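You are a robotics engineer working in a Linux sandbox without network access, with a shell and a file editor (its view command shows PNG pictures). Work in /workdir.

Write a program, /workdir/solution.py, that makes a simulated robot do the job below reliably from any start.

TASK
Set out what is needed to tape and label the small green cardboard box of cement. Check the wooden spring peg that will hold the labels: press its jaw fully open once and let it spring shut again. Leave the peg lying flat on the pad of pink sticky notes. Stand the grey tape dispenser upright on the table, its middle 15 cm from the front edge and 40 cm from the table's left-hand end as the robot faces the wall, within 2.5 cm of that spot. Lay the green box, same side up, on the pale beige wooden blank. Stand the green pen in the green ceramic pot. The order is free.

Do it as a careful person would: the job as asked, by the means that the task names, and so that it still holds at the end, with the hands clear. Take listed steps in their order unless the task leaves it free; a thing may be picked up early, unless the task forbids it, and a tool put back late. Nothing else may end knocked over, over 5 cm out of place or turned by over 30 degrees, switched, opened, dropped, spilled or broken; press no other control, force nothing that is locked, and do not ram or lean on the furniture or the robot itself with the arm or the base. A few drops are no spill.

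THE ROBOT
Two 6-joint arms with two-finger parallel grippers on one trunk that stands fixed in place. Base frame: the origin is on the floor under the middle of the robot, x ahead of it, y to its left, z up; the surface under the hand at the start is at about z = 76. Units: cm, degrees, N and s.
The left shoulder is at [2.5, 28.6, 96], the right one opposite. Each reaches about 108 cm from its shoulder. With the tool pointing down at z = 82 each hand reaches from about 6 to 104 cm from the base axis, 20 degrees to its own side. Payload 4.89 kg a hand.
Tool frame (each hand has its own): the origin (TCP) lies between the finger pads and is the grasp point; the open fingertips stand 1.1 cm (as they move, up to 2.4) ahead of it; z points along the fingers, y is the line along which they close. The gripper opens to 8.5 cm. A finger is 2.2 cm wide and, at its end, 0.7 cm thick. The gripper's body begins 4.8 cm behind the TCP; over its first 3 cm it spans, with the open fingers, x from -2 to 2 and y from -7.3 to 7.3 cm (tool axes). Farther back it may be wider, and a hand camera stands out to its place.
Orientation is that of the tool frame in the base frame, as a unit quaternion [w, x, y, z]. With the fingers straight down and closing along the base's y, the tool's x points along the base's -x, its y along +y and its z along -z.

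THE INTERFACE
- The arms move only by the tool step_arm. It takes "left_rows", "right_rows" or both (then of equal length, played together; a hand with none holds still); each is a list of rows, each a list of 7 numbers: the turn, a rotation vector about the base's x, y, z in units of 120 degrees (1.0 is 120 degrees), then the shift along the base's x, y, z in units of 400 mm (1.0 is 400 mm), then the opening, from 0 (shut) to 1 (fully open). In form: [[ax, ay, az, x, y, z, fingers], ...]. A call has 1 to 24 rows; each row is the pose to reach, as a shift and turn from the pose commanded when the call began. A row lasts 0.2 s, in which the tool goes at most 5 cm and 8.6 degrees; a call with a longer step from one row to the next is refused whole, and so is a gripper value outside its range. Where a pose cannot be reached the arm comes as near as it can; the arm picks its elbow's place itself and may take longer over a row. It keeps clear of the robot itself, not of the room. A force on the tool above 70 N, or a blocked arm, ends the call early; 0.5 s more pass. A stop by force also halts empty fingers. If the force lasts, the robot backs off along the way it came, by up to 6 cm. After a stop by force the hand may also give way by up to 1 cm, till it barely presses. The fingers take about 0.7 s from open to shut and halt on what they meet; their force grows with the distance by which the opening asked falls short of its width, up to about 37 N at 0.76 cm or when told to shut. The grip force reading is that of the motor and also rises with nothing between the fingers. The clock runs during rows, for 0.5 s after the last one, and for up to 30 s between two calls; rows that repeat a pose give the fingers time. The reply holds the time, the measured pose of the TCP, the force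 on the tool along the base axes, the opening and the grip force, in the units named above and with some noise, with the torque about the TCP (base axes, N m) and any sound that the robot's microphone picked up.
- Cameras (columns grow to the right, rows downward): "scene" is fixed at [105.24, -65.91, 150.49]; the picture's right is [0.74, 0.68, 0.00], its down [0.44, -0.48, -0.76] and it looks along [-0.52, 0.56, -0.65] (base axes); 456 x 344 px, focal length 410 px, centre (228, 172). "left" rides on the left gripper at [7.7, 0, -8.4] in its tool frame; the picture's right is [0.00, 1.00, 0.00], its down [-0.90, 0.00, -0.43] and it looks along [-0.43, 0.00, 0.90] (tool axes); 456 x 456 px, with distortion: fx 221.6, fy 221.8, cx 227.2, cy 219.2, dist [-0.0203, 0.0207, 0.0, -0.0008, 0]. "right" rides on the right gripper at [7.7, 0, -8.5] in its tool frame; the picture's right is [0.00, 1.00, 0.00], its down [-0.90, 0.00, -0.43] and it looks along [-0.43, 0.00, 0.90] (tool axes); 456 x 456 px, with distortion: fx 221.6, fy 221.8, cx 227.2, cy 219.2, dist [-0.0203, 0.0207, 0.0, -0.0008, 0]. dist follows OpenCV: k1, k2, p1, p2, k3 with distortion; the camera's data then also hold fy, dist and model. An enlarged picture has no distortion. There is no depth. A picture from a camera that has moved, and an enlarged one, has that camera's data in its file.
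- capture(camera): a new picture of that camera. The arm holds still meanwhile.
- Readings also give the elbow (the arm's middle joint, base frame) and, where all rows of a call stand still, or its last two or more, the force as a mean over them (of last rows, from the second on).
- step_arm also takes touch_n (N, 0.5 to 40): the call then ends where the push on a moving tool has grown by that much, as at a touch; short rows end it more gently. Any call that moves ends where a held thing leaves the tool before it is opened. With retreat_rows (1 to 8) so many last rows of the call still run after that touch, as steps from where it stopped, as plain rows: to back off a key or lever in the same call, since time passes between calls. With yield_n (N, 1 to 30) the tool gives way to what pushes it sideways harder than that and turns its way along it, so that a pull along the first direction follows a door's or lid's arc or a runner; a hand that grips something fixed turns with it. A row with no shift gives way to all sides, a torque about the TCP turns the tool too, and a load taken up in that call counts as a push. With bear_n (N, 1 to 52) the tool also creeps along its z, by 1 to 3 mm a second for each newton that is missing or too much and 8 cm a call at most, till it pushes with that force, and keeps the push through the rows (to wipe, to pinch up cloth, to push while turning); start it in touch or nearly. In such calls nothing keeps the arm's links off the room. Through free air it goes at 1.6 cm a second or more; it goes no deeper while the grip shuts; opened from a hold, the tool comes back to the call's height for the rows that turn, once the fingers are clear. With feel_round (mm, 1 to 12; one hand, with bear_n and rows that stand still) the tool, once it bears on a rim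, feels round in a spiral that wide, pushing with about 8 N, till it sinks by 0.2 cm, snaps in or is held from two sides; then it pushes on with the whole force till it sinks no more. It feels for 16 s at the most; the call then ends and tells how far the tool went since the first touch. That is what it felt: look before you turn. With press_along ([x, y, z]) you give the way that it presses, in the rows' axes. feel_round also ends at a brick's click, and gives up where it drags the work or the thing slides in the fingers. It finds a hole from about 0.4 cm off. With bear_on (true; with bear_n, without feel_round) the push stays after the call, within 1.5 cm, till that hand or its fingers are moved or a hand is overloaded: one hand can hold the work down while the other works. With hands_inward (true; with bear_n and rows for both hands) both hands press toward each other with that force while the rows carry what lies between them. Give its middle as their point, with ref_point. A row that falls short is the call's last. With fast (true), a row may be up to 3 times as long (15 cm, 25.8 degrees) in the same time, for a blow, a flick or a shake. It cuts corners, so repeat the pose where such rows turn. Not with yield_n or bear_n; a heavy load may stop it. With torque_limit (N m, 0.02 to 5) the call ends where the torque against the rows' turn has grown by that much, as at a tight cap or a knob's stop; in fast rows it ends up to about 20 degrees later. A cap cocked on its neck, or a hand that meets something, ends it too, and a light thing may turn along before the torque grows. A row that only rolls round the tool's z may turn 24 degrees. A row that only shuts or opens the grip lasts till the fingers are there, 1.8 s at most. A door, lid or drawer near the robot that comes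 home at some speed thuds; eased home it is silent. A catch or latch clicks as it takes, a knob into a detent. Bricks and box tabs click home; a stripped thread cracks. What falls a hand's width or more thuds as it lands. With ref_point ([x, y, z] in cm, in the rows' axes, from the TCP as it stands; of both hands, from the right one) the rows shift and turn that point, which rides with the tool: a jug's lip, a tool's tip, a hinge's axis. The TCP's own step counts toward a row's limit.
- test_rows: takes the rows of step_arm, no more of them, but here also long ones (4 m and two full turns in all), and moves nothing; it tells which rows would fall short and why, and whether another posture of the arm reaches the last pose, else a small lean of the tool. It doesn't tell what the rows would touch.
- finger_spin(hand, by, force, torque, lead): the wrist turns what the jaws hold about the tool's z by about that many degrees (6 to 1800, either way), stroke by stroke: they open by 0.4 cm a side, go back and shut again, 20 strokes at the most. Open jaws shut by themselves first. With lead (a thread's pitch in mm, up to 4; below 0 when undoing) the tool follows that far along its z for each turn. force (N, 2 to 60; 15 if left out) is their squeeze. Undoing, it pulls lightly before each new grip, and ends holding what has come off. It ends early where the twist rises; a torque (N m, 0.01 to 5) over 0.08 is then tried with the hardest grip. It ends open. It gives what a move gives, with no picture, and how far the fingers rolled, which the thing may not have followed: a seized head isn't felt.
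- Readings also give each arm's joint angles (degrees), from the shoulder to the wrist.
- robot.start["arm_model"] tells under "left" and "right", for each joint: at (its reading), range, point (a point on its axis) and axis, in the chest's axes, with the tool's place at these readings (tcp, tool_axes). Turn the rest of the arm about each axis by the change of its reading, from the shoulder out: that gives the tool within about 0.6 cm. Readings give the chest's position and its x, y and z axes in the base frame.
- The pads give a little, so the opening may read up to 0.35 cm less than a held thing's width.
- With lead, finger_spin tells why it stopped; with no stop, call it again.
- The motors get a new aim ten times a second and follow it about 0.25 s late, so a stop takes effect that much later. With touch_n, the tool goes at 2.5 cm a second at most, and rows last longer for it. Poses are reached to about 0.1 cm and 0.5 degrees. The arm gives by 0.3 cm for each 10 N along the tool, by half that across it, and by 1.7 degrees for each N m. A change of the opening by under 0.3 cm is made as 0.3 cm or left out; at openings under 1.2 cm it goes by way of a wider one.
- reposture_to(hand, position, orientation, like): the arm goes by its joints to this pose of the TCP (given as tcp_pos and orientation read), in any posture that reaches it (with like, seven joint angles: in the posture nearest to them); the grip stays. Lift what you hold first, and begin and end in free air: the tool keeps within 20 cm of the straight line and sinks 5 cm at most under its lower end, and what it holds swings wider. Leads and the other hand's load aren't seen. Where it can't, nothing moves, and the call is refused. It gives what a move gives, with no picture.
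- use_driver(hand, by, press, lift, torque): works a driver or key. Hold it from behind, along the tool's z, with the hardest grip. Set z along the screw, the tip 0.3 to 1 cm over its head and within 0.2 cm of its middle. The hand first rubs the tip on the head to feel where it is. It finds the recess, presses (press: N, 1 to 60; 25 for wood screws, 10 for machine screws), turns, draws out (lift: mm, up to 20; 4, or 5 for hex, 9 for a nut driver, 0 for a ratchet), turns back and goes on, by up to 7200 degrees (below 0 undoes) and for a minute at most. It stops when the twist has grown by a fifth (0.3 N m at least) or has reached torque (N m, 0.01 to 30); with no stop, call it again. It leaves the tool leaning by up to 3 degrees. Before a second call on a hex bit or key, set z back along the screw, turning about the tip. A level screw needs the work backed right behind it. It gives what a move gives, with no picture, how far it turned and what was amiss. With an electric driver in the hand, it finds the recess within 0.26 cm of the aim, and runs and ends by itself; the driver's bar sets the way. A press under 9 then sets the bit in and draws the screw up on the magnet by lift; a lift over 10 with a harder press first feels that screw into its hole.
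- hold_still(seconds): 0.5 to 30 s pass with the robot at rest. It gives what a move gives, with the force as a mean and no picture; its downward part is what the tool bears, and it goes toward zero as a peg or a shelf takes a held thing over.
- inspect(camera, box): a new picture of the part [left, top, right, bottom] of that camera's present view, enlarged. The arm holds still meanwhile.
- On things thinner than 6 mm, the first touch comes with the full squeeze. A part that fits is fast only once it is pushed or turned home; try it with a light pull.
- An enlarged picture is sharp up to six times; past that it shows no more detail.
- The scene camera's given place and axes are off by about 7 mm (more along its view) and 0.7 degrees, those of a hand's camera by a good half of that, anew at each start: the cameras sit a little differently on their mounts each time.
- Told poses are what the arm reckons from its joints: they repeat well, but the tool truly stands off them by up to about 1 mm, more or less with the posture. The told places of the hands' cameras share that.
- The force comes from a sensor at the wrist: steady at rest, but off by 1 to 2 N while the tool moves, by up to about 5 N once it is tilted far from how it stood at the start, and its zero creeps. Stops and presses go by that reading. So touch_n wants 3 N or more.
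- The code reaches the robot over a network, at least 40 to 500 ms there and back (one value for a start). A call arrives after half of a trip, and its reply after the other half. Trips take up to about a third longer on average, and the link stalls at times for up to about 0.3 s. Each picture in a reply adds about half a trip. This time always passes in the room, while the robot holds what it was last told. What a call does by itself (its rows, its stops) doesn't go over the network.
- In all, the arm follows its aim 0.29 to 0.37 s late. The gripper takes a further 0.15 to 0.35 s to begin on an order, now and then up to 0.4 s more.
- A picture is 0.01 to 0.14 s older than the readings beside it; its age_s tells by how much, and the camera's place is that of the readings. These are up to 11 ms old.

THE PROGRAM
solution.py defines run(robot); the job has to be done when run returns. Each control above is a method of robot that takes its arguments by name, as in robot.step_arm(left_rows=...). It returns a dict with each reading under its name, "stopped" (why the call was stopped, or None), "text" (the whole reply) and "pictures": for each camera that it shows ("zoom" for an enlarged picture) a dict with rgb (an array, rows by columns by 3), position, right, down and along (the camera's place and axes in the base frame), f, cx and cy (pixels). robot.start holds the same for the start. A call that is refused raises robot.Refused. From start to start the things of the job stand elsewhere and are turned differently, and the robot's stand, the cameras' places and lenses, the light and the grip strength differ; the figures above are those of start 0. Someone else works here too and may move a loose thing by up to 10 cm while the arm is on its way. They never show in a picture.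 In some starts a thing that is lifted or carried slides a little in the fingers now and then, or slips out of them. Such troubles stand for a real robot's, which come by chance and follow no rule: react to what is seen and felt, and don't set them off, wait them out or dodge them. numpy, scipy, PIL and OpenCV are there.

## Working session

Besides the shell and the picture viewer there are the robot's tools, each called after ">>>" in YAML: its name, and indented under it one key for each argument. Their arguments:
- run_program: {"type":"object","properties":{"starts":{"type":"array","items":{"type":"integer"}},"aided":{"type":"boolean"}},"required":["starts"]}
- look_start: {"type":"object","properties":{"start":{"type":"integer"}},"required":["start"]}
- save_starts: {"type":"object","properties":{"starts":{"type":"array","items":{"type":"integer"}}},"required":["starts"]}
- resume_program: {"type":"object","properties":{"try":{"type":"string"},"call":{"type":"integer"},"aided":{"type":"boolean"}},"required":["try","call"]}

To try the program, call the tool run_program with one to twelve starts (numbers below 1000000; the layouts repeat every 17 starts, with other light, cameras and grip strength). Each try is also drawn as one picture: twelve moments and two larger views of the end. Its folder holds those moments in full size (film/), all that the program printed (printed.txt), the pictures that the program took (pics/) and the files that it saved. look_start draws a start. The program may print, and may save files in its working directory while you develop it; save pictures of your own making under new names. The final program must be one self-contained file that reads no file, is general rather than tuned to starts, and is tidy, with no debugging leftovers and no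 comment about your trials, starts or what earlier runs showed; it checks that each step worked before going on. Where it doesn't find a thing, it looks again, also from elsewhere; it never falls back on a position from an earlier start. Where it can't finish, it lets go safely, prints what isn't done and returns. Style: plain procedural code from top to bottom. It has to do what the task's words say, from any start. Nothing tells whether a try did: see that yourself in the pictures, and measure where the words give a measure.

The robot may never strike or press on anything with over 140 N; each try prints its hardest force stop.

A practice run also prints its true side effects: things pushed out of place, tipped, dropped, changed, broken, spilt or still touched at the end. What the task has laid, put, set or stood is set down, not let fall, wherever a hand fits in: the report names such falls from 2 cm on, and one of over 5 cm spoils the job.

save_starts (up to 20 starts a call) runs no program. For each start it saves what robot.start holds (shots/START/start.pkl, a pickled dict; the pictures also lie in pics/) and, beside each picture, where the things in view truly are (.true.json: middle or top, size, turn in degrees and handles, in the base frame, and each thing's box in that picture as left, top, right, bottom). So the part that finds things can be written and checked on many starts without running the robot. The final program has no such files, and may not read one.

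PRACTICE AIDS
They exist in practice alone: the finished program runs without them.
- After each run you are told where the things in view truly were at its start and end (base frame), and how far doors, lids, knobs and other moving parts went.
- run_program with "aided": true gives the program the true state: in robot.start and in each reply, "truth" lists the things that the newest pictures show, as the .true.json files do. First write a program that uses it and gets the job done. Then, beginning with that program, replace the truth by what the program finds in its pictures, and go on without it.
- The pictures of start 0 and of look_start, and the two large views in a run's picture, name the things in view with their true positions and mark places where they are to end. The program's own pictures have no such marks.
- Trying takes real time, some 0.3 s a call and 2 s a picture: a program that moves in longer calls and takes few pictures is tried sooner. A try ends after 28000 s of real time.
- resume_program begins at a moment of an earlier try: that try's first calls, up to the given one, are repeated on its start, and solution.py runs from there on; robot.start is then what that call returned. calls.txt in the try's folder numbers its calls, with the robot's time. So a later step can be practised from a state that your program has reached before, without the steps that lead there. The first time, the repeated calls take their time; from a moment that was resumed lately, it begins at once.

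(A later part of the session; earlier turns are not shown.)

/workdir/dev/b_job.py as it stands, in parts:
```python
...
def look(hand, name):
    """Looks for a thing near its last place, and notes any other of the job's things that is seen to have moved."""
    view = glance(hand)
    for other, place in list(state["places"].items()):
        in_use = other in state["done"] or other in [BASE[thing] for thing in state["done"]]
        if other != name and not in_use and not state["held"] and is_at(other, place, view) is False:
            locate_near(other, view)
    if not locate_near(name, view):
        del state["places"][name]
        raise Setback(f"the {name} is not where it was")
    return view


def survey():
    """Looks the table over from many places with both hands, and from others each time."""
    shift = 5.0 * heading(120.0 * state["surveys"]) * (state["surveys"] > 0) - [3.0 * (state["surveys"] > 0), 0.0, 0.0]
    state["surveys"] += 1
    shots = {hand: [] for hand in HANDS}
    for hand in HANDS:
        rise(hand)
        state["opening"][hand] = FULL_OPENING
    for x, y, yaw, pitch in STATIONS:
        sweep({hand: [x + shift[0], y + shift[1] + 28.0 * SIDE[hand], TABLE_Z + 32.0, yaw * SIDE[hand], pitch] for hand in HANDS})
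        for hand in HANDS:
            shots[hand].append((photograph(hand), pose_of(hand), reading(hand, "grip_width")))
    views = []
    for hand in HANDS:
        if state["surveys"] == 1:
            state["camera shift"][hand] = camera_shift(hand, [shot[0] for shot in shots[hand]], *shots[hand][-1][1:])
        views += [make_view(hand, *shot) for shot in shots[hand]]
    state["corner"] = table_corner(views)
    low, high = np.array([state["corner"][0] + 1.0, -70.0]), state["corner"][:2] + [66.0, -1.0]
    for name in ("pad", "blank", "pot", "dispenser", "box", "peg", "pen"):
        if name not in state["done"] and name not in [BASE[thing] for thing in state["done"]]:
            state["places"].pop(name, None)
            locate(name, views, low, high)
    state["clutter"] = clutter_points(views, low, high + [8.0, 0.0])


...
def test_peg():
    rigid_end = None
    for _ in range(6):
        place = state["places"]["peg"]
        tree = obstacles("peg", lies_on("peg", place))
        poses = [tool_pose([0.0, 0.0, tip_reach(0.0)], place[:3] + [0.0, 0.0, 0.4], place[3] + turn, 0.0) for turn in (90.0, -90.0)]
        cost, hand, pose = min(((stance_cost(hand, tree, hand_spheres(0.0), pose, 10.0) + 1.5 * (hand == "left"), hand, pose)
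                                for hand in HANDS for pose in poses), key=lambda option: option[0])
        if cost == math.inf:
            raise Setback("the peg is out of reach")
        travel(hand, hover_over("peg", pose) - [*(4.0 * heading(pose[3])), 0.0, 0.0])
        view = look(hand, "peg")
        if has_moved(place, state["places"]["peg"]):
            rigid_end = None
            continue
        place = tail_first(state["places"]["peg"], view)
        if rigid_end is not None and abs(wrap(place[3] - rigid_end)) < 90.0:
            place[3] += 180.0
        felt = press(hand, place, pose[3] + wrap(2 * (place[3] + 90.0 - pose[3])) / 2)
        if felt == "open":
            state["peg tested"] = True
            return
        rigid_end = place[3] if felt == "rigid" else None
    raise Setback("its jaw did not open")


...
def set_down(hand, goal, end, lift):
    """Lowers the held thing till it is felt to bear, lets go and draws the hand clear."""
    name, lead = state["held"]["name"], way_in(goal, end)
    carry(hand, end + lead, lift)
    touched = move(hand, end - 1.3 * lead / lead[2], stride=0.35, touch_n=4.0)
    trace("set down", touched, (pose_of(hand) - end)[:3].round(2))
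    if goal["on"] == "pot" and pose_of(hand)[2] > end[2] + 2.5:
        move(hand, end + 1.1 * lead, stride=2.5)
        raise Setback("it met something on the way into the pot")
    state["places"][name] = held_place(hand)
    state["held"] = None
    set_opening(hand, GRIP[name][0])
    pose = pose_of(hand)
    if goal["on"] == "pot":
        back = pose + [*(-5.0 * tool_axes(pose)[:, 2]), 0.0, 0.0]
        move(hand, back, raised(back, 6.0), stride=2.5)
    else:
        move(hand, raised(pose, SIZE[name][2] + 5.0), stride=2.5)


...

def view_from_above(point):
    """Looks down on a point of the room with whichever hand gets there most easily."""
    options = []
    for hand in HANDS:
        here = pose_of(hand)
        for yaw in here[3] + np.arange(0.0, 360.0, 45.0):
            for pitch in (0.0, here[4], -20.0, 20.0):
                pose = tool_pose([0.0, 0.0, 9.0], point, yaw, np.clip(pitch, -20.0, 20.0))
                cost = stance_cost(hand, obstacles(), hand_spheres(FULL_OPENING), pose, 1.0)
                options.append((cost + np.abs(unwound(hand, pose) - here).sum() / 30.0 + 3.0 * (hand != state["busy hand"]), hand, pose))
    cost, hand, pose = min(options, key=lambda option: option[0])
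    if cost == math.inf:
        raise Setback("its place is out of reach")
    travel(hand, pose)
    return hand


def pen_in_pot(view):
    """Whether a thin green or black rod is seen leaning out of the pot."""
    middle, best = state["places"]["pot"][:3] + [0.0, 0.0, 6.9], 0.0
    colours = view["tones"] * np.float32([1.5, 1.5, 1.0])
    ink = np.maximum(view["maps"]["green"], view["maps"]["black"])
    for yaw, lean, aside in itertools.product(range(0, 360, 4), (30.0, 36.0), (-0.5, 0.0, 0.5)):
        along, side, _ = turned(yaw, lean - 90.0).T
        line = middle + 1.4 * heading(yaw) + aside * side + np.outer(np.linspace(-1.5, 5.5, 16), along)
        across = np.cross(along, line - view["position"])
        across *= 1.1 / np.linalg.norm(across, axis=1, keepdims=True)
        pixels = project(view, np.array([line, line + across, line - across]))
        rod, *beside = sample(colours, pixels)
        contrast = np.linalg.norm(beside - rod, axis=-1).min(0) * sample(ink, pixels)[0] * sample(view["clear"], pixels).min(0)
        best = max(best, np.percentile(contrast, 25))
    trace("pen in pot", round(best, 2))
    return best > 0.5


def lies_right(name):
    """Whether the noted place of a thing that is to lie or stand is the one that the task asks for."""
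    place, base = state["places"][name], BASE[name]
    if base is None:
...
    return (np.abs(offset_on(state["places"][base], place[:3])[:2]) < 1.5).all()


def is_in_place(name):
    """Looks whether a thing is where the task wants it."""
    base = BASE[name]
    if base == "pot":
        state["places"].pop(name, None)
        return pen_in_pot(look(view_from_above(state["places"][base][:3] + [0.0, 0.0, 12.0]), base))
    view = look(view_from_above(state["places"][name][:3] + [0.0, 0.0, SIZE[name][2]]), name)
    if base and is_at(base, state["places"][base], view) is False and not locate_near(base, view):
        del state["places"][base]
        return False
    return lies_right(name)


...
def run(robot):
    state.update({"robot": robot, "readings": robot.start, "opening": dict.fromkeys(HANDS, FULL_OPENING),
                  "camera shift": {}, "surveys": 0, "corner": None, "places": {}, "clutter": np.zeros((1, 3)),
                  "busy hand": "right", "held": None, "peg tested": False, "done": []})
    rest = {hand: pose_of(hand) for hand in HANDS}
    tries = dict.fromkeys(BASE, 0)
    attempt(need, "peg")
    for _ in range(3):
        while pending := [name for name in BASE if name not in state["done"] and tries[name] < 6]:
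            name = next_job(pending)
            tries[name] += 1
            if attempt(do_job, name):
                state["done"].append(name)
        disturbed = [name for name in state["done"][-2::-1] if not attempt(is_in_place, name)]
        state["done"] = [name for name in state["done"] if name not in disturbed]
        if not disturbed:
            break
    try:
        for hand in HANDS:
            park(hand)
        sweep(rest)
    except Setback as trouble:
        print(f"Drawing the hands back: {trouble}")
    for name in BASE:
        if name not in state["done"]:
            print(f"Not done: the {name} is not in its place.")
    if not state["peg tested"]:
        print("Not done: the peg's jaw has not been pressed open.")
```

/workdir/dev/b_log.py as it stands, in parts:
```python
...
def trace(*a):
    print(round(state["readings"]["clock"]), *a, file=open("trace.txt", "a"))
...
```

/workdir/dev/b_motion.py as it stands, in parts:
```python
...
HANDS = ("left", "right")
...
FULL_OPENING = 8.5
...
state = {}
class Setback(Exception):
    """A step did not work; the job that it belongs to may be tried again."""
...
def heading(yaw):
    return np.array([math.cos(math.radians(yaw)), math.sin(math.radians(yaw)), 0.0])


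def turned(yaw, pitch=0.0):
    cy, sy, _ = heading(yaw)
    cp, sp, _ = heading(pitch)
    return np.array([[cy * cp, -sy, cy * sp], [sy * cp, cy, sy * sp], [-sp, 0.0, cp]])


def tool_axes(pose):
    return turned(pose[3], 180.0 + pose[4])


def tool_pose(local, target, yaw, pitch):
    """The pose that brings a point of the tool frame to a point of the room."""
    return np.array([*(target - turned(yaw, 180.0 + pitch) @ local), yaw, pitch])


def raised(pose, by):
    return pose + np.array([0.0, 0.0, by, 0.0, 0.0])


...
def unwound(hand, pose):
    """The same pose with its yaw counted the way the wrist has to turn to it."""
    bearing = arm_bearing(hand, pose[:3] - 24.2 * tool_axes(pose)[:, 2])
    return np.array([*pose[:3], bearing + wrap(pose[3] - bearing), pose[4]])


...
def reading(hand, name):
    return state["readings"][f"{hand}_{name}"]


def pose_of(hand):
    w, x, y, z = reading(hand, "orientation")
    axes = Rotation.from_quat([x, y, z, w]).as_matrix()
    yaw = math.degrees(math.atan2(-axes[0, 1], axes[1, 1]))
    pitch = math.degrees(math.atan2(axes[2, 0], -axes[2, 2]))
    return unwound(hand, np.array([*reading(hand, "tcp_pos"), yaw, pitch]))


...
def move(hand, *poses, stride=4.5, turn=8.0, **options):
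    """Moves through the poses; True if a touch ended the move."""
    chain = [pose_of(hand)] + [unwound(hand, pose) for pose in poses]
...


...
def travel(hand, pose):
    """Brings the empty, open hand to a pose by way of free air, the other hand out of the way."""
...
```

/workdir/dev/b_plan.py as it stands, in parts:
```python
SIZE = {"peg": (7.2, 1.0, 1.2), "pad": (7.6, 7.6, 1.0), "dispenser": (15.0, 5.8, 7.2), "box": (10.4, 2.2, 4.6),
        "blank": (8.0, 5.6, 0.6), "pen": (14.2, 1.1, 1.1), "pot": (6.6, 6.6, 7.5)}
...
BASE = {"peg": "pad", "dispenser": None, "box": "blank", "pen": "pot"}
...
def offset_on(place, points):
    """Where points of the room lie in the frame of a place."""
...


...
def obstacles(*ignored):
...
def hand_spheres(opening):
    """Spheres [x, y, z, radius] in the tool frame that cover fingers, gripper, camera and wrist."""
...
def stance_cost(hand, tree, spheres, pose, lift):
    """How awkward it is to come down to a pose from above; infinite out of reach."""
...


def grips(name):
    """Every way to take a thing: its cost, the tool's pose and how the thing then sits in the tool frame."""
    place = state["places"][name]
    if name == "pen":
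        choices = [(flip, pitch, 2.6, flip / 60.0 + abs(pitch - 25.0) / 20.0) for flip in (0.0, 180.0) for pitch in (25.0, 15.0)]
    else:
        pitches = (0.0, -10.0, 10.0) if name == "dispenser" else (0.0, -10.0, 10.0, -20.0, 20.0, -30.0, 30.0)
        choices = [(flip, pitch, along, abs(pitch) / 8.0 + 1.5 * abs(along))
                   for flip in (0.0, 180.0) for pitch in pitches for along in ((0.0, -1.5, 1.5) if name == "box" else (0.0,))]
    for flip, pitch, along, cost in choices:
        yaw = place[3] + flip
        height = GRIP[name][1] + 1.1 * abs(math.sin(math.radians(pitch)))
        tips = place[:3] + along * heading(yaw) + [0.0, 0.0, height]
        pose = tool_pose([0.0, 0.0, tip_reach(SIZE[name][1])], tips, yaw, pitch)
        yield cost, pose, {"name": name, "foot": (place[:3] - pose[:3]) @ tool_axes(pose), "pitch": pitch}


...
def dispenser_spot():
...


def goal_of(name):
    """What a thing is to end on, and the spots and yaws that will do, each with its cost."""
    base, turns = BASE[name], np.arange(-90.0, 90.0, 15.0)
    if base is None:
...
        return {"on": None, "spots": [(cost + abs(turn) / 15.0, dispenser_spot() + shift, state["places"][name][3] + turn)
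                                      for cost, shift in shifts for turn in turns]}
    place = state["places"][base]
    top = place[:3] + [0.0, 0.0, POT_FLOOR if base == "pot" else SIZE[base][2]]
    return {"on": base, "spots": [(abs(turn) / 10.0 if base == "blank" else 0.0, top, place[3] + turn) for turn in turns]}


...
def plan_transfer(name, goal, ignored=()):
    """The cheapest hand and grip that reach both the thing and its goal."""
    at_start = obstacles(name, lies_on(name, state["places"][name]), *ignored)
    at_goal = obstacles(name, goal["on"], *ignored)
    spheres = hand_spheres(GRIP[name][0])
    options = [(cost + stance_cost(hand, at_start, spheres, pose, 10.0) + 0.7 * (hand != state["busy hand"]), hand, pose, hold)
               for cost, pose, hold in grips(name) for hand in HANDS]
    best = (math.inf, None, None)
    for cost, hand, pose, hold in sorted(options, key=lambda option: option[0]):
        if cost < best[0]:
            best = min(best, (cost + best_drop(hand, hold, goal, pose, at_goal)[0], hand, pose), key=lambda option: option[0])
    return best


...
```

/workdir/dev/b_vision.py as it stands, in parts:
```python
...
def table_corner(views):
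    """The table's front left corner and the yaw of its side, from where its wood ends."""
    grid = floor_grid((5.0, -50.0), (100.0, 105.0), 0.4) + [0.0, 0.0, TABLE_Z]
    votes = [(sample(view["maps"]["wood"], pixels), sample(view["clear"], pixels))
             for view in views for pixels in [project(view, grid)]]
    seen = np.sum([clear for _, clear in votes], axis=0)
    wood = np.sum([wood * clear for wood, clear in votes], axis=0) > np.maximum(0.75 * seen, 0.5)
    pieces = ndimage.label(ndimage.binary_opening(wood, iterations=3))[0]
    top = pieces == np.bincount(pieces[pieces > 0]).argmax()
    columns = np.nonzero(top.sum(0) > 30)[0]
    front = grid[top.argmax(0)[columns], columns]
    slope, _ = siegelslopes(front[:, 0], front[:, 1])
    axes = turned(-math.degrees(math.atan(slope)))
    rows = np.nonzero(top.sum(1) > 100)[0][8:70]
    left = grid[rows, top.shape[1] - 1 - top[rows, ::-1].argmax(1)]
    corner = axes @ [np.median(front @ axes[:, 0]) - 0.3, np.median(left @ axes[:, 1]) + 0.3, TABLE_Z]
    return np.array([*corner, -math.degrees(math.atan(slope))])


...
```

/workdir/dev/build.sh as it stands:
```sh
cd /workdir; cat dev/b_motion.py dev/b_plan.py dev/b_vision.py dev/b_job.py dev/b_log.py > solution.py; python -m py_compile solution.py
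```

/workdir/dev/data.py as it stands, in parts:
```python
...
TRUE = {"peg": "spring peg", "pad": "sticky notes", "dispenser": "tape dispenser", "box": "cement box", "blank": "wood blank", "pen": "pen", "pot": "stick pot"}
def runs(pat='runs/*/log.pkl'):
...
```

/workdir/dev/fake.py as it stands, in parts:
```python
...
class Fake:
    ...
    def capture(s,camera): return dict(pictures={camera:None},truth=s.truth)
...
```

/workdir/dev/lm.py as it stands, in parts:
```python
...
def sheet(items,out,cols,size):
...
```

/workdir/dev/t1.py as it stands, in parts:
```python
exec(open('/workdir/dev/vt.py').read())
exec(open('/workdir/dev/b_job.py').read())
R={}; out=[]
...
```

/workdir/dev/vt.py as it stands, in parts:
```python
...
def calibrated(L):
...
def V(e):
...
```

```bash
cd /workdir; python dev/judge.py 'runs/012*'; for s in 70 84; do echo == $s; grep -v "locate.* 18 " runs/012_start$s/trace.txt | cut -c1-110; done; echo; grep -v locate runs/012_start76/trace.txt | sed -n 8,12p;  cat runs/012_start*/trace.txt | awk '$2=="locate"{k=$3" "($4>1?"survey":"single"); if(!(k in m)||$5<m[k])m[k]=$5; n[k]++} END{for(k in m)print k,n[k],m[k]}' | sort | tr '\n' ';'; grep -h "pen in pot" runs/012*/trace.txt | tr '\n' ' '
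```

```text
012_start70 peg 0.1 z77.0 tilt 0 | disp [-0.1 -0.5] tilt 0 | box 1.7 z76.6 tilt 0 | pen 1.5 tilt 73 []
012_start72 peg 0.2 z77.0 tilt 0 | disp [0. 0.] tilt 0 | box 0.2 z76.6 tilt 0 | pen 1.3 tilt 56 []
012_start74 peg 0.2 z77.0 tilt 0 | disp [ 0.  -0.8] tilt 0 | box 0.4 z76.6 tilt 0 | pen 1.5 tilt 55 []
012_start76 peg 0.1 z77.0 tilt 0 | disp [ 0.3 -1.7] tilt 0 | box 0.4 z76.6 tilt 0 | pen 1.3 tilt 66 []
012_start78 peg 0.2 z77.0 tilt 0 | disp [-0.1 -0.2] tilt 0 | box 0.2 z76.6 tilt 0 | pen 1.2 tilt 68 []
012_start81 peg 0.1 z77.0 tilt 0 | disp [ 0.3 -0.5] tilt 0 | box 0.1 z76.6 tilt 0 | pen 1.4 tilt 56 []
012_start82 peg 0.2 z77.0 tilt 0 | disp [ 0.1 -0.4] tilt 0 | box 0.3 z76.6 tilt 0 | pen 1.5 tilt 77 []
012_start84 peg 0.0 z77.0 tilt 0 | disp [ 0.  -0.6] tilt 0 | box 0.1 z76.6 tilt 0 | pen 1.3 tilt 55 []
012_start87 peg 0.2 z77.0 tilt 0 | disp [-0.1 -1. ] tilt 0 | box 0.4 z76.6 tilt 0 | pen 1.4 tilt 55 []
012_start98 peg 0.1 z77.0 tilt 0 | disp [-0.1 -0.3] tilt 0 | box 0.2 z76.6 tilt 0 | pen 1.5 tilt 55 []
== 70
55   locate peg 1 0.99 [ 63.5 -30.1  76.   24.7]
64 press 0.3 6.2
66 press 0.87 10.4
68 press 0.9 17.1
72 plan peg right 0.2 [ 63.5 -30.1  78.6  24.7   0. ]
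78   locate peg 1 0.93 [ 63.6 -30.3  76.   24.4]
86 grip 0.95 37.3
86 carry [[64, -30, 81, 24, 0], [57, -22, 81, 23, 0], [50, -15, 82, 22, 0]]
88   locate pad 1 0.92 [ 50.3 -14.3  76.   52.2]
88 carry [[50, -15, 82, 22, 0], [50, -14, 82, 22, 0], [50, -14, 82, 22, 0]]
94 set down True [-0.03  0.03  0.04]
101   locate peg 1 0.93 [ 50.4 -14.3  77.   22.1]
101 plan dispenser left 1.6 [ 55.9  10.8  79.2 270.3   0. ]
112   locate dispenser 1 0.64 [55.8 11.7 76.  90.2]
122 grip 5.8 37.7
122 carry [[56, 12, 81, -90, 0], [55, 23, 81, -90, 0], [55, 34, 81, -90, 0]]
126 SETBACK it slipped out of the fingers [ 54.9  34.3  81.2 -90.1  -0.1]
131   locate dispenser 1 0.6 [ 54.9  28.2  76.  -89.1]
131 plan dispenser left 1.0 [54.9 28.2 79.2 90.9  0. ]
140   locate dispenser 1 0.81 [55.3 27.3 76.  91.3]
150 grip 5.8 38.2
150 carry [[55, 27, 81, 91, 0], [55, 31, 81, 91, 0], [55, 34, 81, 91, 0]]
155 set down True [ 0.01  0.05 -0.01]
160   locate dispenser 1 0.76 [55.2 34.4 76.  91.4]
160 plan box left 11.5 [ 83.1   7.7  79.   23.2 -30. ]
168   locate box 1 0.96 [85.6  8.4 76.  26.2]
178 grip 2.24 11.2
178 carry [[83, 7, 85, 26, -30], [97, 24, 85, 13, -30], [79, 36, 85, 0, -30]]
186   locate blank 1 0.84 [81.2 41.4 76.  -0.2]
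186 carry [[79, 36, 85, 1, -30], [79, 39, 85, 0, -30], [79, 41, 85, 0, -30]]
190 set down True [0.   0.04 4.48]
198   locate box 1 0.92 [80.  41.1 76.6 -0.8]
198 plan pen left 3.9 [ 62.2  18.   78.8 269.8  25. ]
205   locate pen 1 0.9 [62.  22.  76.  90.2]
213 grip 0.0 30.7
213 SETBACK the fingers closed to 0.0 cm [ 62.   18.4  78.8 -89.8  24.9]
216 plan pen left 3.9 [ 62.   18.4  78.8 270.2  25. ]
221   locate pen 1 0.76 [57.7 17.2 76.  87.3]
221 plan pen left 3.9 [ 57.5  13.6  78.8 267.3  25. ]
227   locate pen 1 0.93 [57.7 17.3 76.  87.1]
235 grip 0.95 37.5
235 carry [[58, 14, 81, -93, 25], [70, 16, 96, -88, -47], [82, 18, 96, -88, -47]]
239   locate pot 1 0.93 [81.6 17.4 76.  10.1]
239 carry [[82, 18, 96, -87, -47], [82, 18, 96, -91, -47], [82, 18, 96, -95, -47]]
250 set down True [-0.01 -0.03 -0.11]
256   locate pot 1 0.85 [81.4 17.7 76.  21.5]
256 pen in pot 1.62
262   locate box 1 0.44 [80.1 41.5 76.6 -4.5]
269   locate dispenser 1 0.66 [54.8 35.1 76.  90.7]
276   locate peg 1 0.95 [ 50.5 -14.2  77.   22.5]
== 84
39   locate peg 1 0.94 [ 54.  -15.4  76.   83.4]
47 press 0.52 0.3
54   locate peg 1 0.39 [ 54.9 -24.9  76.   79.8]
54 SETBACK the peg is not where it was [ 50.1 -14.9  84.2  -6.7  -0. ]
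97   locate peg 1 0.96 [ 54.9 -24.8  76.   78.9]
104 press 0.28 6.3
106 press 0.8 10.0
108 press 0.89 18.2
111 plan peg right 0.8 [ 54.9 -24.8  78.6  78.9   0. ]
116   locate peg 1 0.93 [ 54.8 -25.   76.   78.3]
122 grip 0.95 28.9
122 carry [[55, -25, 81, 78, 0], [50, -22, 81, 76, 0], [44, -19, 82, 73, 0]]
124   locate pad 1 0.98 [ 44.2 -19.   76.   88. ]
124 carry [[44, -19, 82, 73, 0], [44, -19, 82, 73, 0], [44, -19, 82, 73, 0]]
128 set down True [0.01 0.02 0.05]
135   locate peg 1 0.91 [ 44.1 -19.   77.   72. ]
135 plan dispenser right 0.9 [44.3  8.2 79.2 89.   0. ]
142   locate dispenser 1 0.81 [44.2  8.2 76.  89.9]
150 grip 5.8 29.0
150 carry [[44, 8, 81, 90, 0], [45, 19, 81, 90, 0], [45, 29, 81, 90, 0]]
154 set down True [-0.03 -0.08  2.02]
158   locate dispenser 1 0.79 [44.8 26.3 76.  88.9]
158 plan dispenser right 0.4 [44.8 26.3 79.2 88.9  0. ]
162   locate dispenser 1 0.79 [44.8 26.  76.  89. ]
171 grip 5.8 29.0
171 carry [[45, 26, 81, 89, 0], [45, 28, 81, 89, 0], [45, 29, 81, 89, 0]]
174 set down True [ 0.03 -0.04 -0.05]
179   locate dispenser 1 0.75 [44.9 29.5 76.  88.8]
179 plan box right 0.9 [62.4  6.1 78.8 23.6  0. ]
184   locate box 1 0.96 [62.1  6.3 76.  25.5]
192 grip 2.2 8.2
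192 carry [[62, 6, 81, 25, 0], [53, 13, 81, 92, 0], [54, 24, 81, 92, 0]]
196   locate blank 1 0.63 [59.9 24.9 76.  92.4]
196 carry [[54, 24, 81, 92, 0], [57, 25, 81, 92, 0], [60, 25, 81, 92, 0]]
200 set down True [0.04 0.01 0.16]
206   locate box 1 0.96 [59.9 25.1 76.6 92.3]
206 plan pen right 1.4 [ 50.9  10.2  78.8 273.6  25. ]
214   locate pen 1 0.89 [ 50.5  13.9  76.  273.6]
220 grip 1.12 28.7
220 carry [[51, 10, 81, -87, 25], [59, 13, 96, -53, -47], [67, 16, 96, -53, -47]]
223   locate pot 1 0.85 [67.3 15.4 76.  12.8]
223 carry [[67, 16, 96, -53, -47], [67, 16, 96, -50, -47], [67, 16, 96, -47, -47]]
232 set down True [ 0.12 -0.04 -0.08]
238   locate pot 1 0.79 [67.2 15.5 76.  23.6]
238 pen in pot 1.07
242   locate box 1 0.61 [59.7 25.2 76.6 91.7]
246   locate dispenser 1 0.5 [44.7 30.2 76.  88.4]
252   locate peg 1 0.97 [ 44.  -18.7  77.   73.2]

68 set down True [0.09 0.04 0.43]
74 plan dispenser right 0.6 [57.7  1.2 79.2 89.9  0. ]
89 grip 5.81 22.0
89 carry [[58, 1, 82, 90, 0], [57, 15, 82, 90, 0], [55, 29, 82, 90, 0]]
93 set down True [-0.01  0.05  3.5 ]
blank single 10 0.63;blank survey 11 0.55;box single 30 0.44;box survey 11 0.33;dispenser single 40 0.48;dispenser survey 11 0.42;pad single 10 0.73;pad survey 11 0.67;peg single 44 0.39;peg survey 11 0.72;pen single 14 0.76;pen survey 11 0.58;pot single 22 0.52;pot survey 11 0.46;256 pen in pot 1.62 189 pen in pot 1.29 184 pen in pot 1.2 160 pen in pot 0.98 164 pen in pot 0.8 179 pen in pot 1.47 165 pen in pot 1.34 238 pen in pot 1.07 165 pen in pot 1.54 162 pen in pot 1.66 
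```

```bash
cd /workdir; grep -n "" runs/012_start70/calls.txt | sed -n 93,108p | cut -c1-220; cat > dev/t8.py <<'E'
exec(open('/workdir/dev/vt.py').read())
items=[]
for name,L in runs('runs/012_start70/log.pkl'):
    for e in L:
        if 168<e['clock']<200: items.append((f"{e['clock']:.0f} {e['tag']} {e['name']}",e['pic']['rgb'])); print(e['clock'],e['pose'],e['opening'],[ (t['centre'],t['tilt'],t['foot_top_z']) for t in e['truth'] if t['name']=='cement box'])
sheet(items[:12],'out/a.png',4,400)
E
python dev/t8.py
```

```text
93:93 175.6 s step_arm
94:94 178.2 s step_arm
95:95 185.6 s step_arm
96:96 186.1 s capture
97:97 188.1 s step_arm
98:98 190.3 s step_arm
99:99 192.0 s step_arm
100:100 193.9 s step_arm
101:101 195.8 s step_arm
102:102 197.7 s step_arm
103:103 198.3 s capture
104:104 200.5 s step_arm
105:105 203.0 s step_arm
106:106 204.7 s step_arm
107:107 205.2 s capture
108:108 208.3 s step_arm
170.7 [ 83.17   7.25  84.14  26.27 -30.04] 4.65 [([85.5, 8.7, 78.3], 0, [76.0, 80.6])]
185.6 [ 78.63  35.7   85.49   0.59 -30.13] 2.21 [([81.7, 35.7, 82.6], 33, [77.9, 87.4])]
197.7 [ 78.15  41.43  89.02  -0.39 -20.28] 8.51 [([80.0, 41.4, 78.9], 0, [76.6, 81.2])]
```

View /workdir/out/a.png

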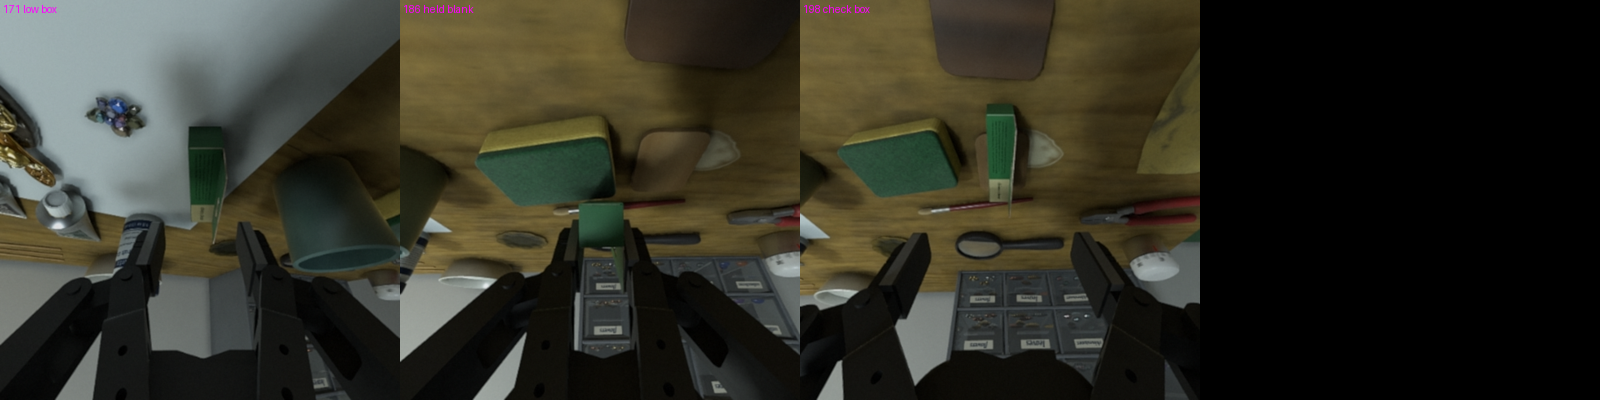

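```bash
cd /workdir; cat dev/b_motion.py > solution.py; cat >> solution.py <<'E'

def run(robot):
    state.update({"robot": robot, "readings": robot.start, "opening": {"left":1.9,"right":8.5}})
    def show(tag):
        r=robot.capture(camera="left")
        print(tag,pose_of("left").round(2),reading("left","contact_force"),reading("left","grip_width"),reading("left","gripper_force"),[(t['centre'],t['tilt'],t['foot_top_z']) for t in r['truth'] if t['name'] in('cement box','wood blank')])
    show("touch")
    end=pose_of("left"); end[2]=79.6
    for n in (4.0,6.0,6.0):
        t=move("left",raised(end,-1.0),stride=0.35,touch_n=n); show(f"{n} {t}")
E
```

```text
(no output)
```

>>> resume_program:
  try: "runs/012_start70"
  call: 98
  aided: true

```text
start 70: the program ran to its end; ended at 200 s after 7 calls; force stops 0; side effects: cement box is still touched; picture: runs/013_start70/film.png
truly, at the start (base frame, cm): peg jaw middle [64.5, -29.8, 76.9], turned to -0.0 degrees (shut 0.0, open 14.0); spring peg middle [63.9, -30.1, 76.3], turned 25.0 degrees; sticky notes middle [50.5, -14.3, 76.5], turned -128.0 degrees; tape dispenser middle [55.9, 10.8, 79.6], turned -90.0 degrees; table front top [53.0, -5.0, 76.0], turned -90.0 degrees; pen middle [62.0, 22.0, 76.5], turned -90.0 degrees; stick pot middle [81.7, 17.8, 79.7], turned -175.0 degrees; cement box middle [85.6, 8.6, 78.3], turned 23.0 degrees; wood blank middle [81.3, 41.8, 76.3], turned 1.0 degrees; wood blank middle [70.0, 41.0, 76.3], turned -94.0 degrees; sponge middle [80.0, 32.0, 77.6]; glue brush middle [88.5, 38.0, 76.5], turned -82.0 degrees; polishing cloth middle [76.0, 64.0, 76.1], its own corners [[68.2, 70.3, 76.1], [69.6, 56.5, 76.1], [83.4, 58.1, 76.1], [81.8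, 71.8, 76.1]], 96% lying open; spoon brooch middle [82.7, -6.8, 77.0], turned -90.0 degrees; paper sheet middle [83.0, -5.2, 76.0], its own corners [[69.1, 12.5, 76.0], [69.1, -23.0, 76.0], [97.0, -23.0, 76.0], [97.0, 12.5, 76.0]], 100% lying open; cement box flap middle [80.7, 6.6, 77.2], turned to -0.0 degrees (shut 0.0, open 150.0)
truly, at the end (base frame, cm): peg jaw middle [51.2, -13.9, 77.9], turned to -0.0 degrees (shut 0.0, open 14.0); spring peg middle [50.6, -14.2, 77.3], turned 22.0 degrees; sticky notes middle [50.5, -14.3, 76.5], turned -128.0 degrees; tape dispenser middle [54.9, 34.5, 79.6], turned -89.0 degrees; table front top [53.0, -5.0, 76.0], turned -90.0 degrees; pen middle [62.0, 22.0, 76.5], turned -90.0 degrees; cement box middle [81.8, 41.4, 78.9], turned -1.0 degrees; wood blank middle [83.4, 41.7, 76.3], turned 0.0 degrees; cement box flap middle [76.5, 41.5, 77.7], turned to -0.0 degrees (shut 0.0, open 150.0); wood blank middle [70.0, 41.0, 76.3], turned -94.0 degrees; sponge middle [80.0, 32.0, 77.6]; glue brush middle [88.5, 38.0, 76.5], turned -82.0 degrees; magnifying glass middle [99.0, 43.0, 76.9], turned -86.0 degrees; polishing cloth middle [76.0, 64.0, 76.1], its own corners [[68.2, 70.3, 76.1], [69.6, 56.5, 76.1], [83.4, 58.1, 76.1], [81.8, 71.8, 76.1]], 96% lying open; pliers middle [89.8, 61.8, 76.8], turned -85.0 degrees; scalloped plaque middle [100.7, 22.4, 76.2], turned -90.0 degrees
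truly, parts that move: peg jaw turns from 0 (shut) to 14 (open) degrees: -0 at the start, -0 to 14 on the way, -0 at the end; cement box flap turns from 0 (shut) to 150 (open) degrees: -0 at the start, -0 to -0 on the way, -0 at the end
touch [ 78.56  41.42  84.11  -0.27 -29.66] [0.6, -0.2, -0.5] 2.21 13.3 [([81.7, 41.4, 81.4], 30, [76.9, 86.0]), ([81.7, 41.8, 76.3], 0, [76.0, 76.6]), ([70.0, 41.0, 76.3], 0, [76.0, 76.6])]
4.0 True [ 78.51  41.42  83.68  -0.41 -30.02] [-0.1, 0.1, -0.7] 2.21 12.9 [([81.7, 41.4, 81.2], 24, [77.0, 85.4]), ([82.1, 41.8, 76.3], 0, [76.0, 76.6]), ([70.0, 41.0, 76.3], 0, [76.0, 76.6])]
6.0 True [ 78.63  41.49  80.39  -0.3  -29.91] [1.0, -0.2, 1.5] 2.21 12.5 [([81.8, 41.4, 78.9], 0, [76.6, 81.2]), ([83.4, 41.8, 76.3], 0, [76.0, 76.6]), ([70.0, 41.0, 76.3], 0, [76.0, 76.6])]
6.0 True [ 78.63  41.45  80.39  -0.33 -29.65] [0.6, -0.1, 1.6] 2.21 12.8 [([81.8, 41.4, 78.9], 0, [76.6, 81.2]), ([83.4, 41.7, 76.3], 0, [76.0, 76.6]), ([70.0, 41.0, 76.3], 0, [76.0, 76.6])]
```

```bash
cd /workdir; python - <<'E'
j=open('dev/b_job.py').read()
j=j.replace('''    touched = move(hand, end - 1.3 * lead / lead[2], stride=0.35, touch_n=4.0)
    trace("set down", touched, (pose_of(hand) - end)[:3].round(2))
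    if goal["on"] == "pot" and pose_of(hand)[2] > end[2] + 2.5:
        move(hand, end + 1.1 * lead, stride=2.5)
        raise Setback("it met something on the way into the pot")
''','''    move(hand, end - 1.3 * lead / lead[2], stride=0.35, touch_n=4.0)
    early = pose_of(hand)[2] - end[2]
    trace("set down", round(early, 2))
    if goal["on"] == "pot" and early > 2.5:
        move(hand, end + 1.1 * lead, stride=2.5)
        raise Setback("it met something on the way into the pot")
    if goal["on"] != "pot" and early > 1.0:
        # a load that hangs askew rights itself in the fingers under a firmer push
        move(hand, raised(end, -1.3), stride=0.35, touch_n=6.5)
        trace("set down again", round(pose_of(hand)[2] - end[2], 2))
''')
j=j.replace('''        return np.linalg.norm(place[:2] - dispenser_spot()[:2]) < 1.6
    return (np.abs(offset_on(state["places"][base], place[:3])[:2]) < 1.5).all()''','''        return np.linalg.norm(place[:2] - dispenser_spot()[:2]) < slack
    return (np.abs(offset_on(state["places"][base], place[:3])[:2]) < slack + 0.3).all()''')
j=j.replace('''    place, base = state["places"][name], BASE[name]
    if base is None:
        return np.linalg''','''    place, base, slack = state["places"][name], BASE[name], 1.9 if name in state["done"] else 1.2
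    if base is None:
        return np.linalg''')
a=j.index('def view_from_above('); b=j.index('def pen_in_pot(')
j=j[:a]+'''def view_from_above(name, height):
    """Looks down on a thing, along it if that is easy, with whichever hand gets there best."""
    place, tree, options = state["places"][name], obstacles(), []
    for hand, turn, pitch in itertools.product(HANDS, range(0, 360, 45), (0.0, -20.0, 20.0)):
        pose = tool_pose([0.0, 0.0, 9.0], place[:3] + [0.0, 0.0, height], place[3] + turn, pitch)
        cost = stance_cost(hand, tree, hand_spheres(FULL_OPENING), pose, 1.0) + 3.0 * (hand != state["busy hand"])
        cost += np.abs(unwound(hand, pose) - pose_of(hand)).sum() / 40.0 + 2.0 * (pitch < 0.0) + 3.0 * (name == "box" and turn % 180 > 0)
        options.append((cost, hand, pose))
    cost, hand, pose = min(options, key=lambda option: option[0])
    if cost == math.inf:
        raise Setback(f"the {name} is out of reach")
    travel(hand, pose)
    return look(hand, name)


'''+j[b:]
j=j.replace('pen_in_pot(look(view_from_above(state["places"][base][:3] + [0.0, 0.0, 12.0]), base))','pen_in_pot(view_from_above(base, 12.0))')
j=j.replace('look(view_from_above(state["places"][name][:3] + [0.0, 0.0, SIZE[name][2]]), name)','view_from_above(name, SIZE[name][2])')
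open('dev/b_job.py','w').write(j)
p=open('dev/b_plan.py').read()
p=p.replace('''        shifts = [(0.0, np.zeros(3))] + [(3.0, heading(yaw)) for yaw in (0.0, 90.0, 180.0, 270.0)]
        return {"on": None, "spots": [(cost + abs(turn) / 15.0, dispenser_spot() + shift, state["places"][name][3] + turn)
                                      for cost, shift in shifts for turn in turns]}
''','''        return {"on": None, "spots": [(abs(turn) / 15.0, dispenser_spot(), state["places"][name][3] + turn) for turn in turns]}
''')
open('dev/b_plan.py','w').write(p)
E
cat > dev/t14.py <<'E'
exec(open('/workdir/dev/vt.py').read())
R=[]
for name,L in runs('runs/0[01][0-9]*/log.pkl'):
    S=list(__import__('itertools').takewhile(lambda e:e['tag']=='survey',L))[:18]
    if len(S)<18: continue
    calibrated(L); vs=[V(e) for e in S]; tf=S[0]['tf']; c=table_corner(vs)
    R.append([*(c[:3]+turned(c[3])@[15,-40,0]-[tf[0]+2,tf[1]+40,76])[:2],c[3],tf[0]-13,tf[1]+80])
R=np.array(R); print(R.T); print(R.mean(0),R.std(0))
E
python dev/t14.py
```

```text
[[-0.1  -0.1  -0.19  0.3   0.3   0.3  -0.1   0.1  -0.1  -0.1   0.1   0.1  -0.1   0.3  -0.3  -0.1  -0.08 -0.1  -0.1  -0.1   0.3  -0.1   0.3   0.1  -0.1  -0.1  -0.1 ]
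 [-0.1  -0.1  -0.36 -0.1  -0.1  -0.5  -0.1  -0.3   0.3  -0.1  -0.1  -0.3  -0.5  -0.1   0.1   0.7   0.28 -0.7  -0.1  -0.9  -0.5  -0.1  -0.5  -0.3  -0.9  -0.3  -0.1 ]
 [ 0.   -0.    0.63 -0.   -0.    0.    0.   -0.   -0.    0.   -0.   -0.   -0.    0.   -0.   -0.    0.39 -0.   -0.   -0.   -0.   -0.   -0.   -0.   -0.   -0.   -0.  ]
 [40.   40.   35.   40.   40.   30.   30.   35.   30.   30.   45.   35.   30.   40.   25.   30.   30.   40.   40.   40.   40.   30.   40.   35.   30.   40.   40.  ]
 [60.   60.   65.   70.   70.   70.   60.   65.   70.   60.   70.   65.   60.   60.   65.   60.   60.   75.   60.   70.   70.   70.   60.   65.   70.   75.   60.  ]]
[ 0.01 -0.21  0.04 35.56 65.37] [0.18 0.34 0.14 5.15 5.08]
```

```bash
cd /workdir; sed -i 's/np.median(left @ axes\[:, 1\]) + 0.3/np.median(left @ axes[:, 1]) + 0.5/' dev/b_vision.py; cat > dev/t15.py <<'E'
exec(open('/workdir/dev/vt.py').read())
n={}
for name,L in runs('runs/0[01][0-9]*/log.pkl'):
    for e in L:
        if e['tag']=='held' and e['held'] and isinstance(e['held'],dict) and 'foot' in e['held']:
            h=e['held']; k=h['name']; t=[t for t in e['truth'] if t['name']==TRUE[k]]
            if not t: continue
            t=t[0]; A=tool_axes(e['pose']); mid=h['foot']+np.array([0,0,{'peg':.3,'box':2.3,'pen':.5}[k]])@turned(0,180+h['pitch'])
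            d=(np.array(t['centre'])-e['pose'][:3])@A-mid; dt=t['tilt']-abs(e['pose'][4]-h['pitch']); n[k]=n.get(k,0)+1
            if np.abs(d).max()>0.55 or abs(dt)>3: print(name,k,'pitch',h['pitch'],'shift',d,'tilt',round(dt))
print(n)
E
python dev/t15.py; grep -h -B2 "slipped" runs/01[12]*/trace.txt | cut -c1-120
```

```text
90 grip 5.8 28.5
90 carry [[41, 1, 82, 90, 0], [40, 13, 82, 90, 0], [40, 25, 82, 90, 0]]
92 SETBACK it slipped out of the fingers [40.4 14.8 82.3 90.   0.2]
--
109 grip 0.92 36.3
109 carry [[52, 3, 81, -90, 25], [62, -1, 96, -80, -47], [71, 4, 96, -80, -47]]
111 SETBACK it slipped out of the fingers [ 56.8   0.9  88.2 -85.5  -9.3]
--
122 grip 5.8 37.7
122 carry [[56, 12, 81, -90, 0], [55, 23, 81, -90, 0], [55, 34, 81, -90, 0]]
126 SETBACK it slipped out of the fingers [ 54.9  34.3  81.2 -90.1  -0.1]
--
148 grip 0.97 40.5
148 carry [[62, 4, 81, -90, 25], [69, 5, 96, -82, -47], [76, 5, 96, -82, -47]]
150 SETBACK it slipped out of the fingers [ 64.7   3.9  86.6 -86.8  -2.3]
--
80 grip 5.8 33.0
80 carry [[55, -4, 81, 90, 0], [50, -5, 81, 90, 0], [50, 25, 81, 90, 0]]
83 SETBACK it slipped out of the fingers [50.1 15.2 81.2 89.6  0. ]Traceback (most recent call last):
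  File "/workdir/dev/t15.py", line 8, in <module>
    t=t[0]; A=tool_axes(e['pose']); mid=h['foot']+np.array([0,0,{'peg':.3,'box':2.3,'pen':.5}[k]])@turned(0,180+h['pitch'])
                                                                ~~~~~~~~~~~~~~~~~~~~~~~~~~~~~^^^
KeyError: 'dispenser'
```

```bash
cd /workdir; sed -i "s/'pen':.5}/'pen':.5,'dispenser':3.6}/" dev/t15.py; python dev/t15.py
```

```text
007_start21 dispenser pitch 0.0 shift [ 0.1  -0.02  0.63] tilt 1
009_start40 box pitch 0.0 shift [-0.29 -0.03  0.66] tilt 10
009_start44 pen pitch 15.0 shift [-0.12  0.05 -0.21] tilt 28
009_start46 pen pitch 25.0 shift [0.04 0.11 0.29] tilt 13
011_start52 pen pitch 25.0 shift [0.17 0.13 0.02] tilt 5
011_start56 pen pitch 25.0 shift [0.02 0.04 0.25] tilt 7
012_start70 box pitch -30.0 shift [ 0.77 -0.03  2.08] tilt 33
012_start70 pen pitch 25.0 shift [-0.05 -0.01  0.09] tilt 8
012_start74 peg pitch 0.0 shift [-0.65  0.03 -0.03] tilt 0
012_start76 box pitch 0.0 shift [-0.31  0.05  1.3 ] tilt 1
012_start81 box pitch -30.0 shift [0.02 0.01 0.23] tilt 4
012_start87 box pitch -20.0 shift [-0.05 -0.02  0.32] tilt 4
{'peg': 36, 'dispenser': 9, 'box': 38, 'pen': 33}
```

```bash
cd /workdir; python - <<'E'
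p=open('dev/b_plan.py').read()
p=p.replace('''def grips(name):''','''def hand_cost(hand):
    """The hand already at work is preferred, unless its camera keeps missing what it looks for."""
    return 1.0 * (hand != state["busy hand"]) + 2.0 * max(0, state["misses"][hand] - 1)


def grips(name):''')
p=p.replace('0.7 * (hand != state["busy hand"])','hand_cost(hand)')
open('dev/b_plan.py','w').write(p)
j=open('dev/b_job.py').read()
j=j.replace('+ 1.5 * (hand == "left")','+ hand_cost(hand)').replace('+ 3.0 * (hand != state["busy hand"])','+ 3.0 * hand_cost(hand)')
j=j.replace('''        del state["places"][name]
        raise Setback(f"the {name} is not where it was")
''','''        state["misses"][hand] += 1
        del state["places"][name]
        raise Setback(f"the {name} is not where it was")
''')
j=j.replace('if state["surveys"] == 1:','if hand not in state["camera shift"]:')
j=j.replace('''"busy hand": "right", "held": None,''','''"misses": dict.fromkeys(HANDS, 0), "busy hand": "right", "held": None,''')
open('dev/b_job.py','w').write(j)
E
cat > dev/final.sh <<'E'
cd /workdir; cat dev/b_motion.py dev/b_plan.py dev/b_vision.py dev/b_job.py | grep -v '^ *trace(' > solution.py; python -m py_compile solution.py
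E
sh dev/final.sh; wc solution.py; awk 'length>130{n++} END{print n, "long lines"}' solution.py; python -m pyflakes solution.py 2>&1 | head; grep -n trace solution.py
```

```text
 1063  6490 50307 solution.py
7 long lines
python3.13: No module named pyflakes
```

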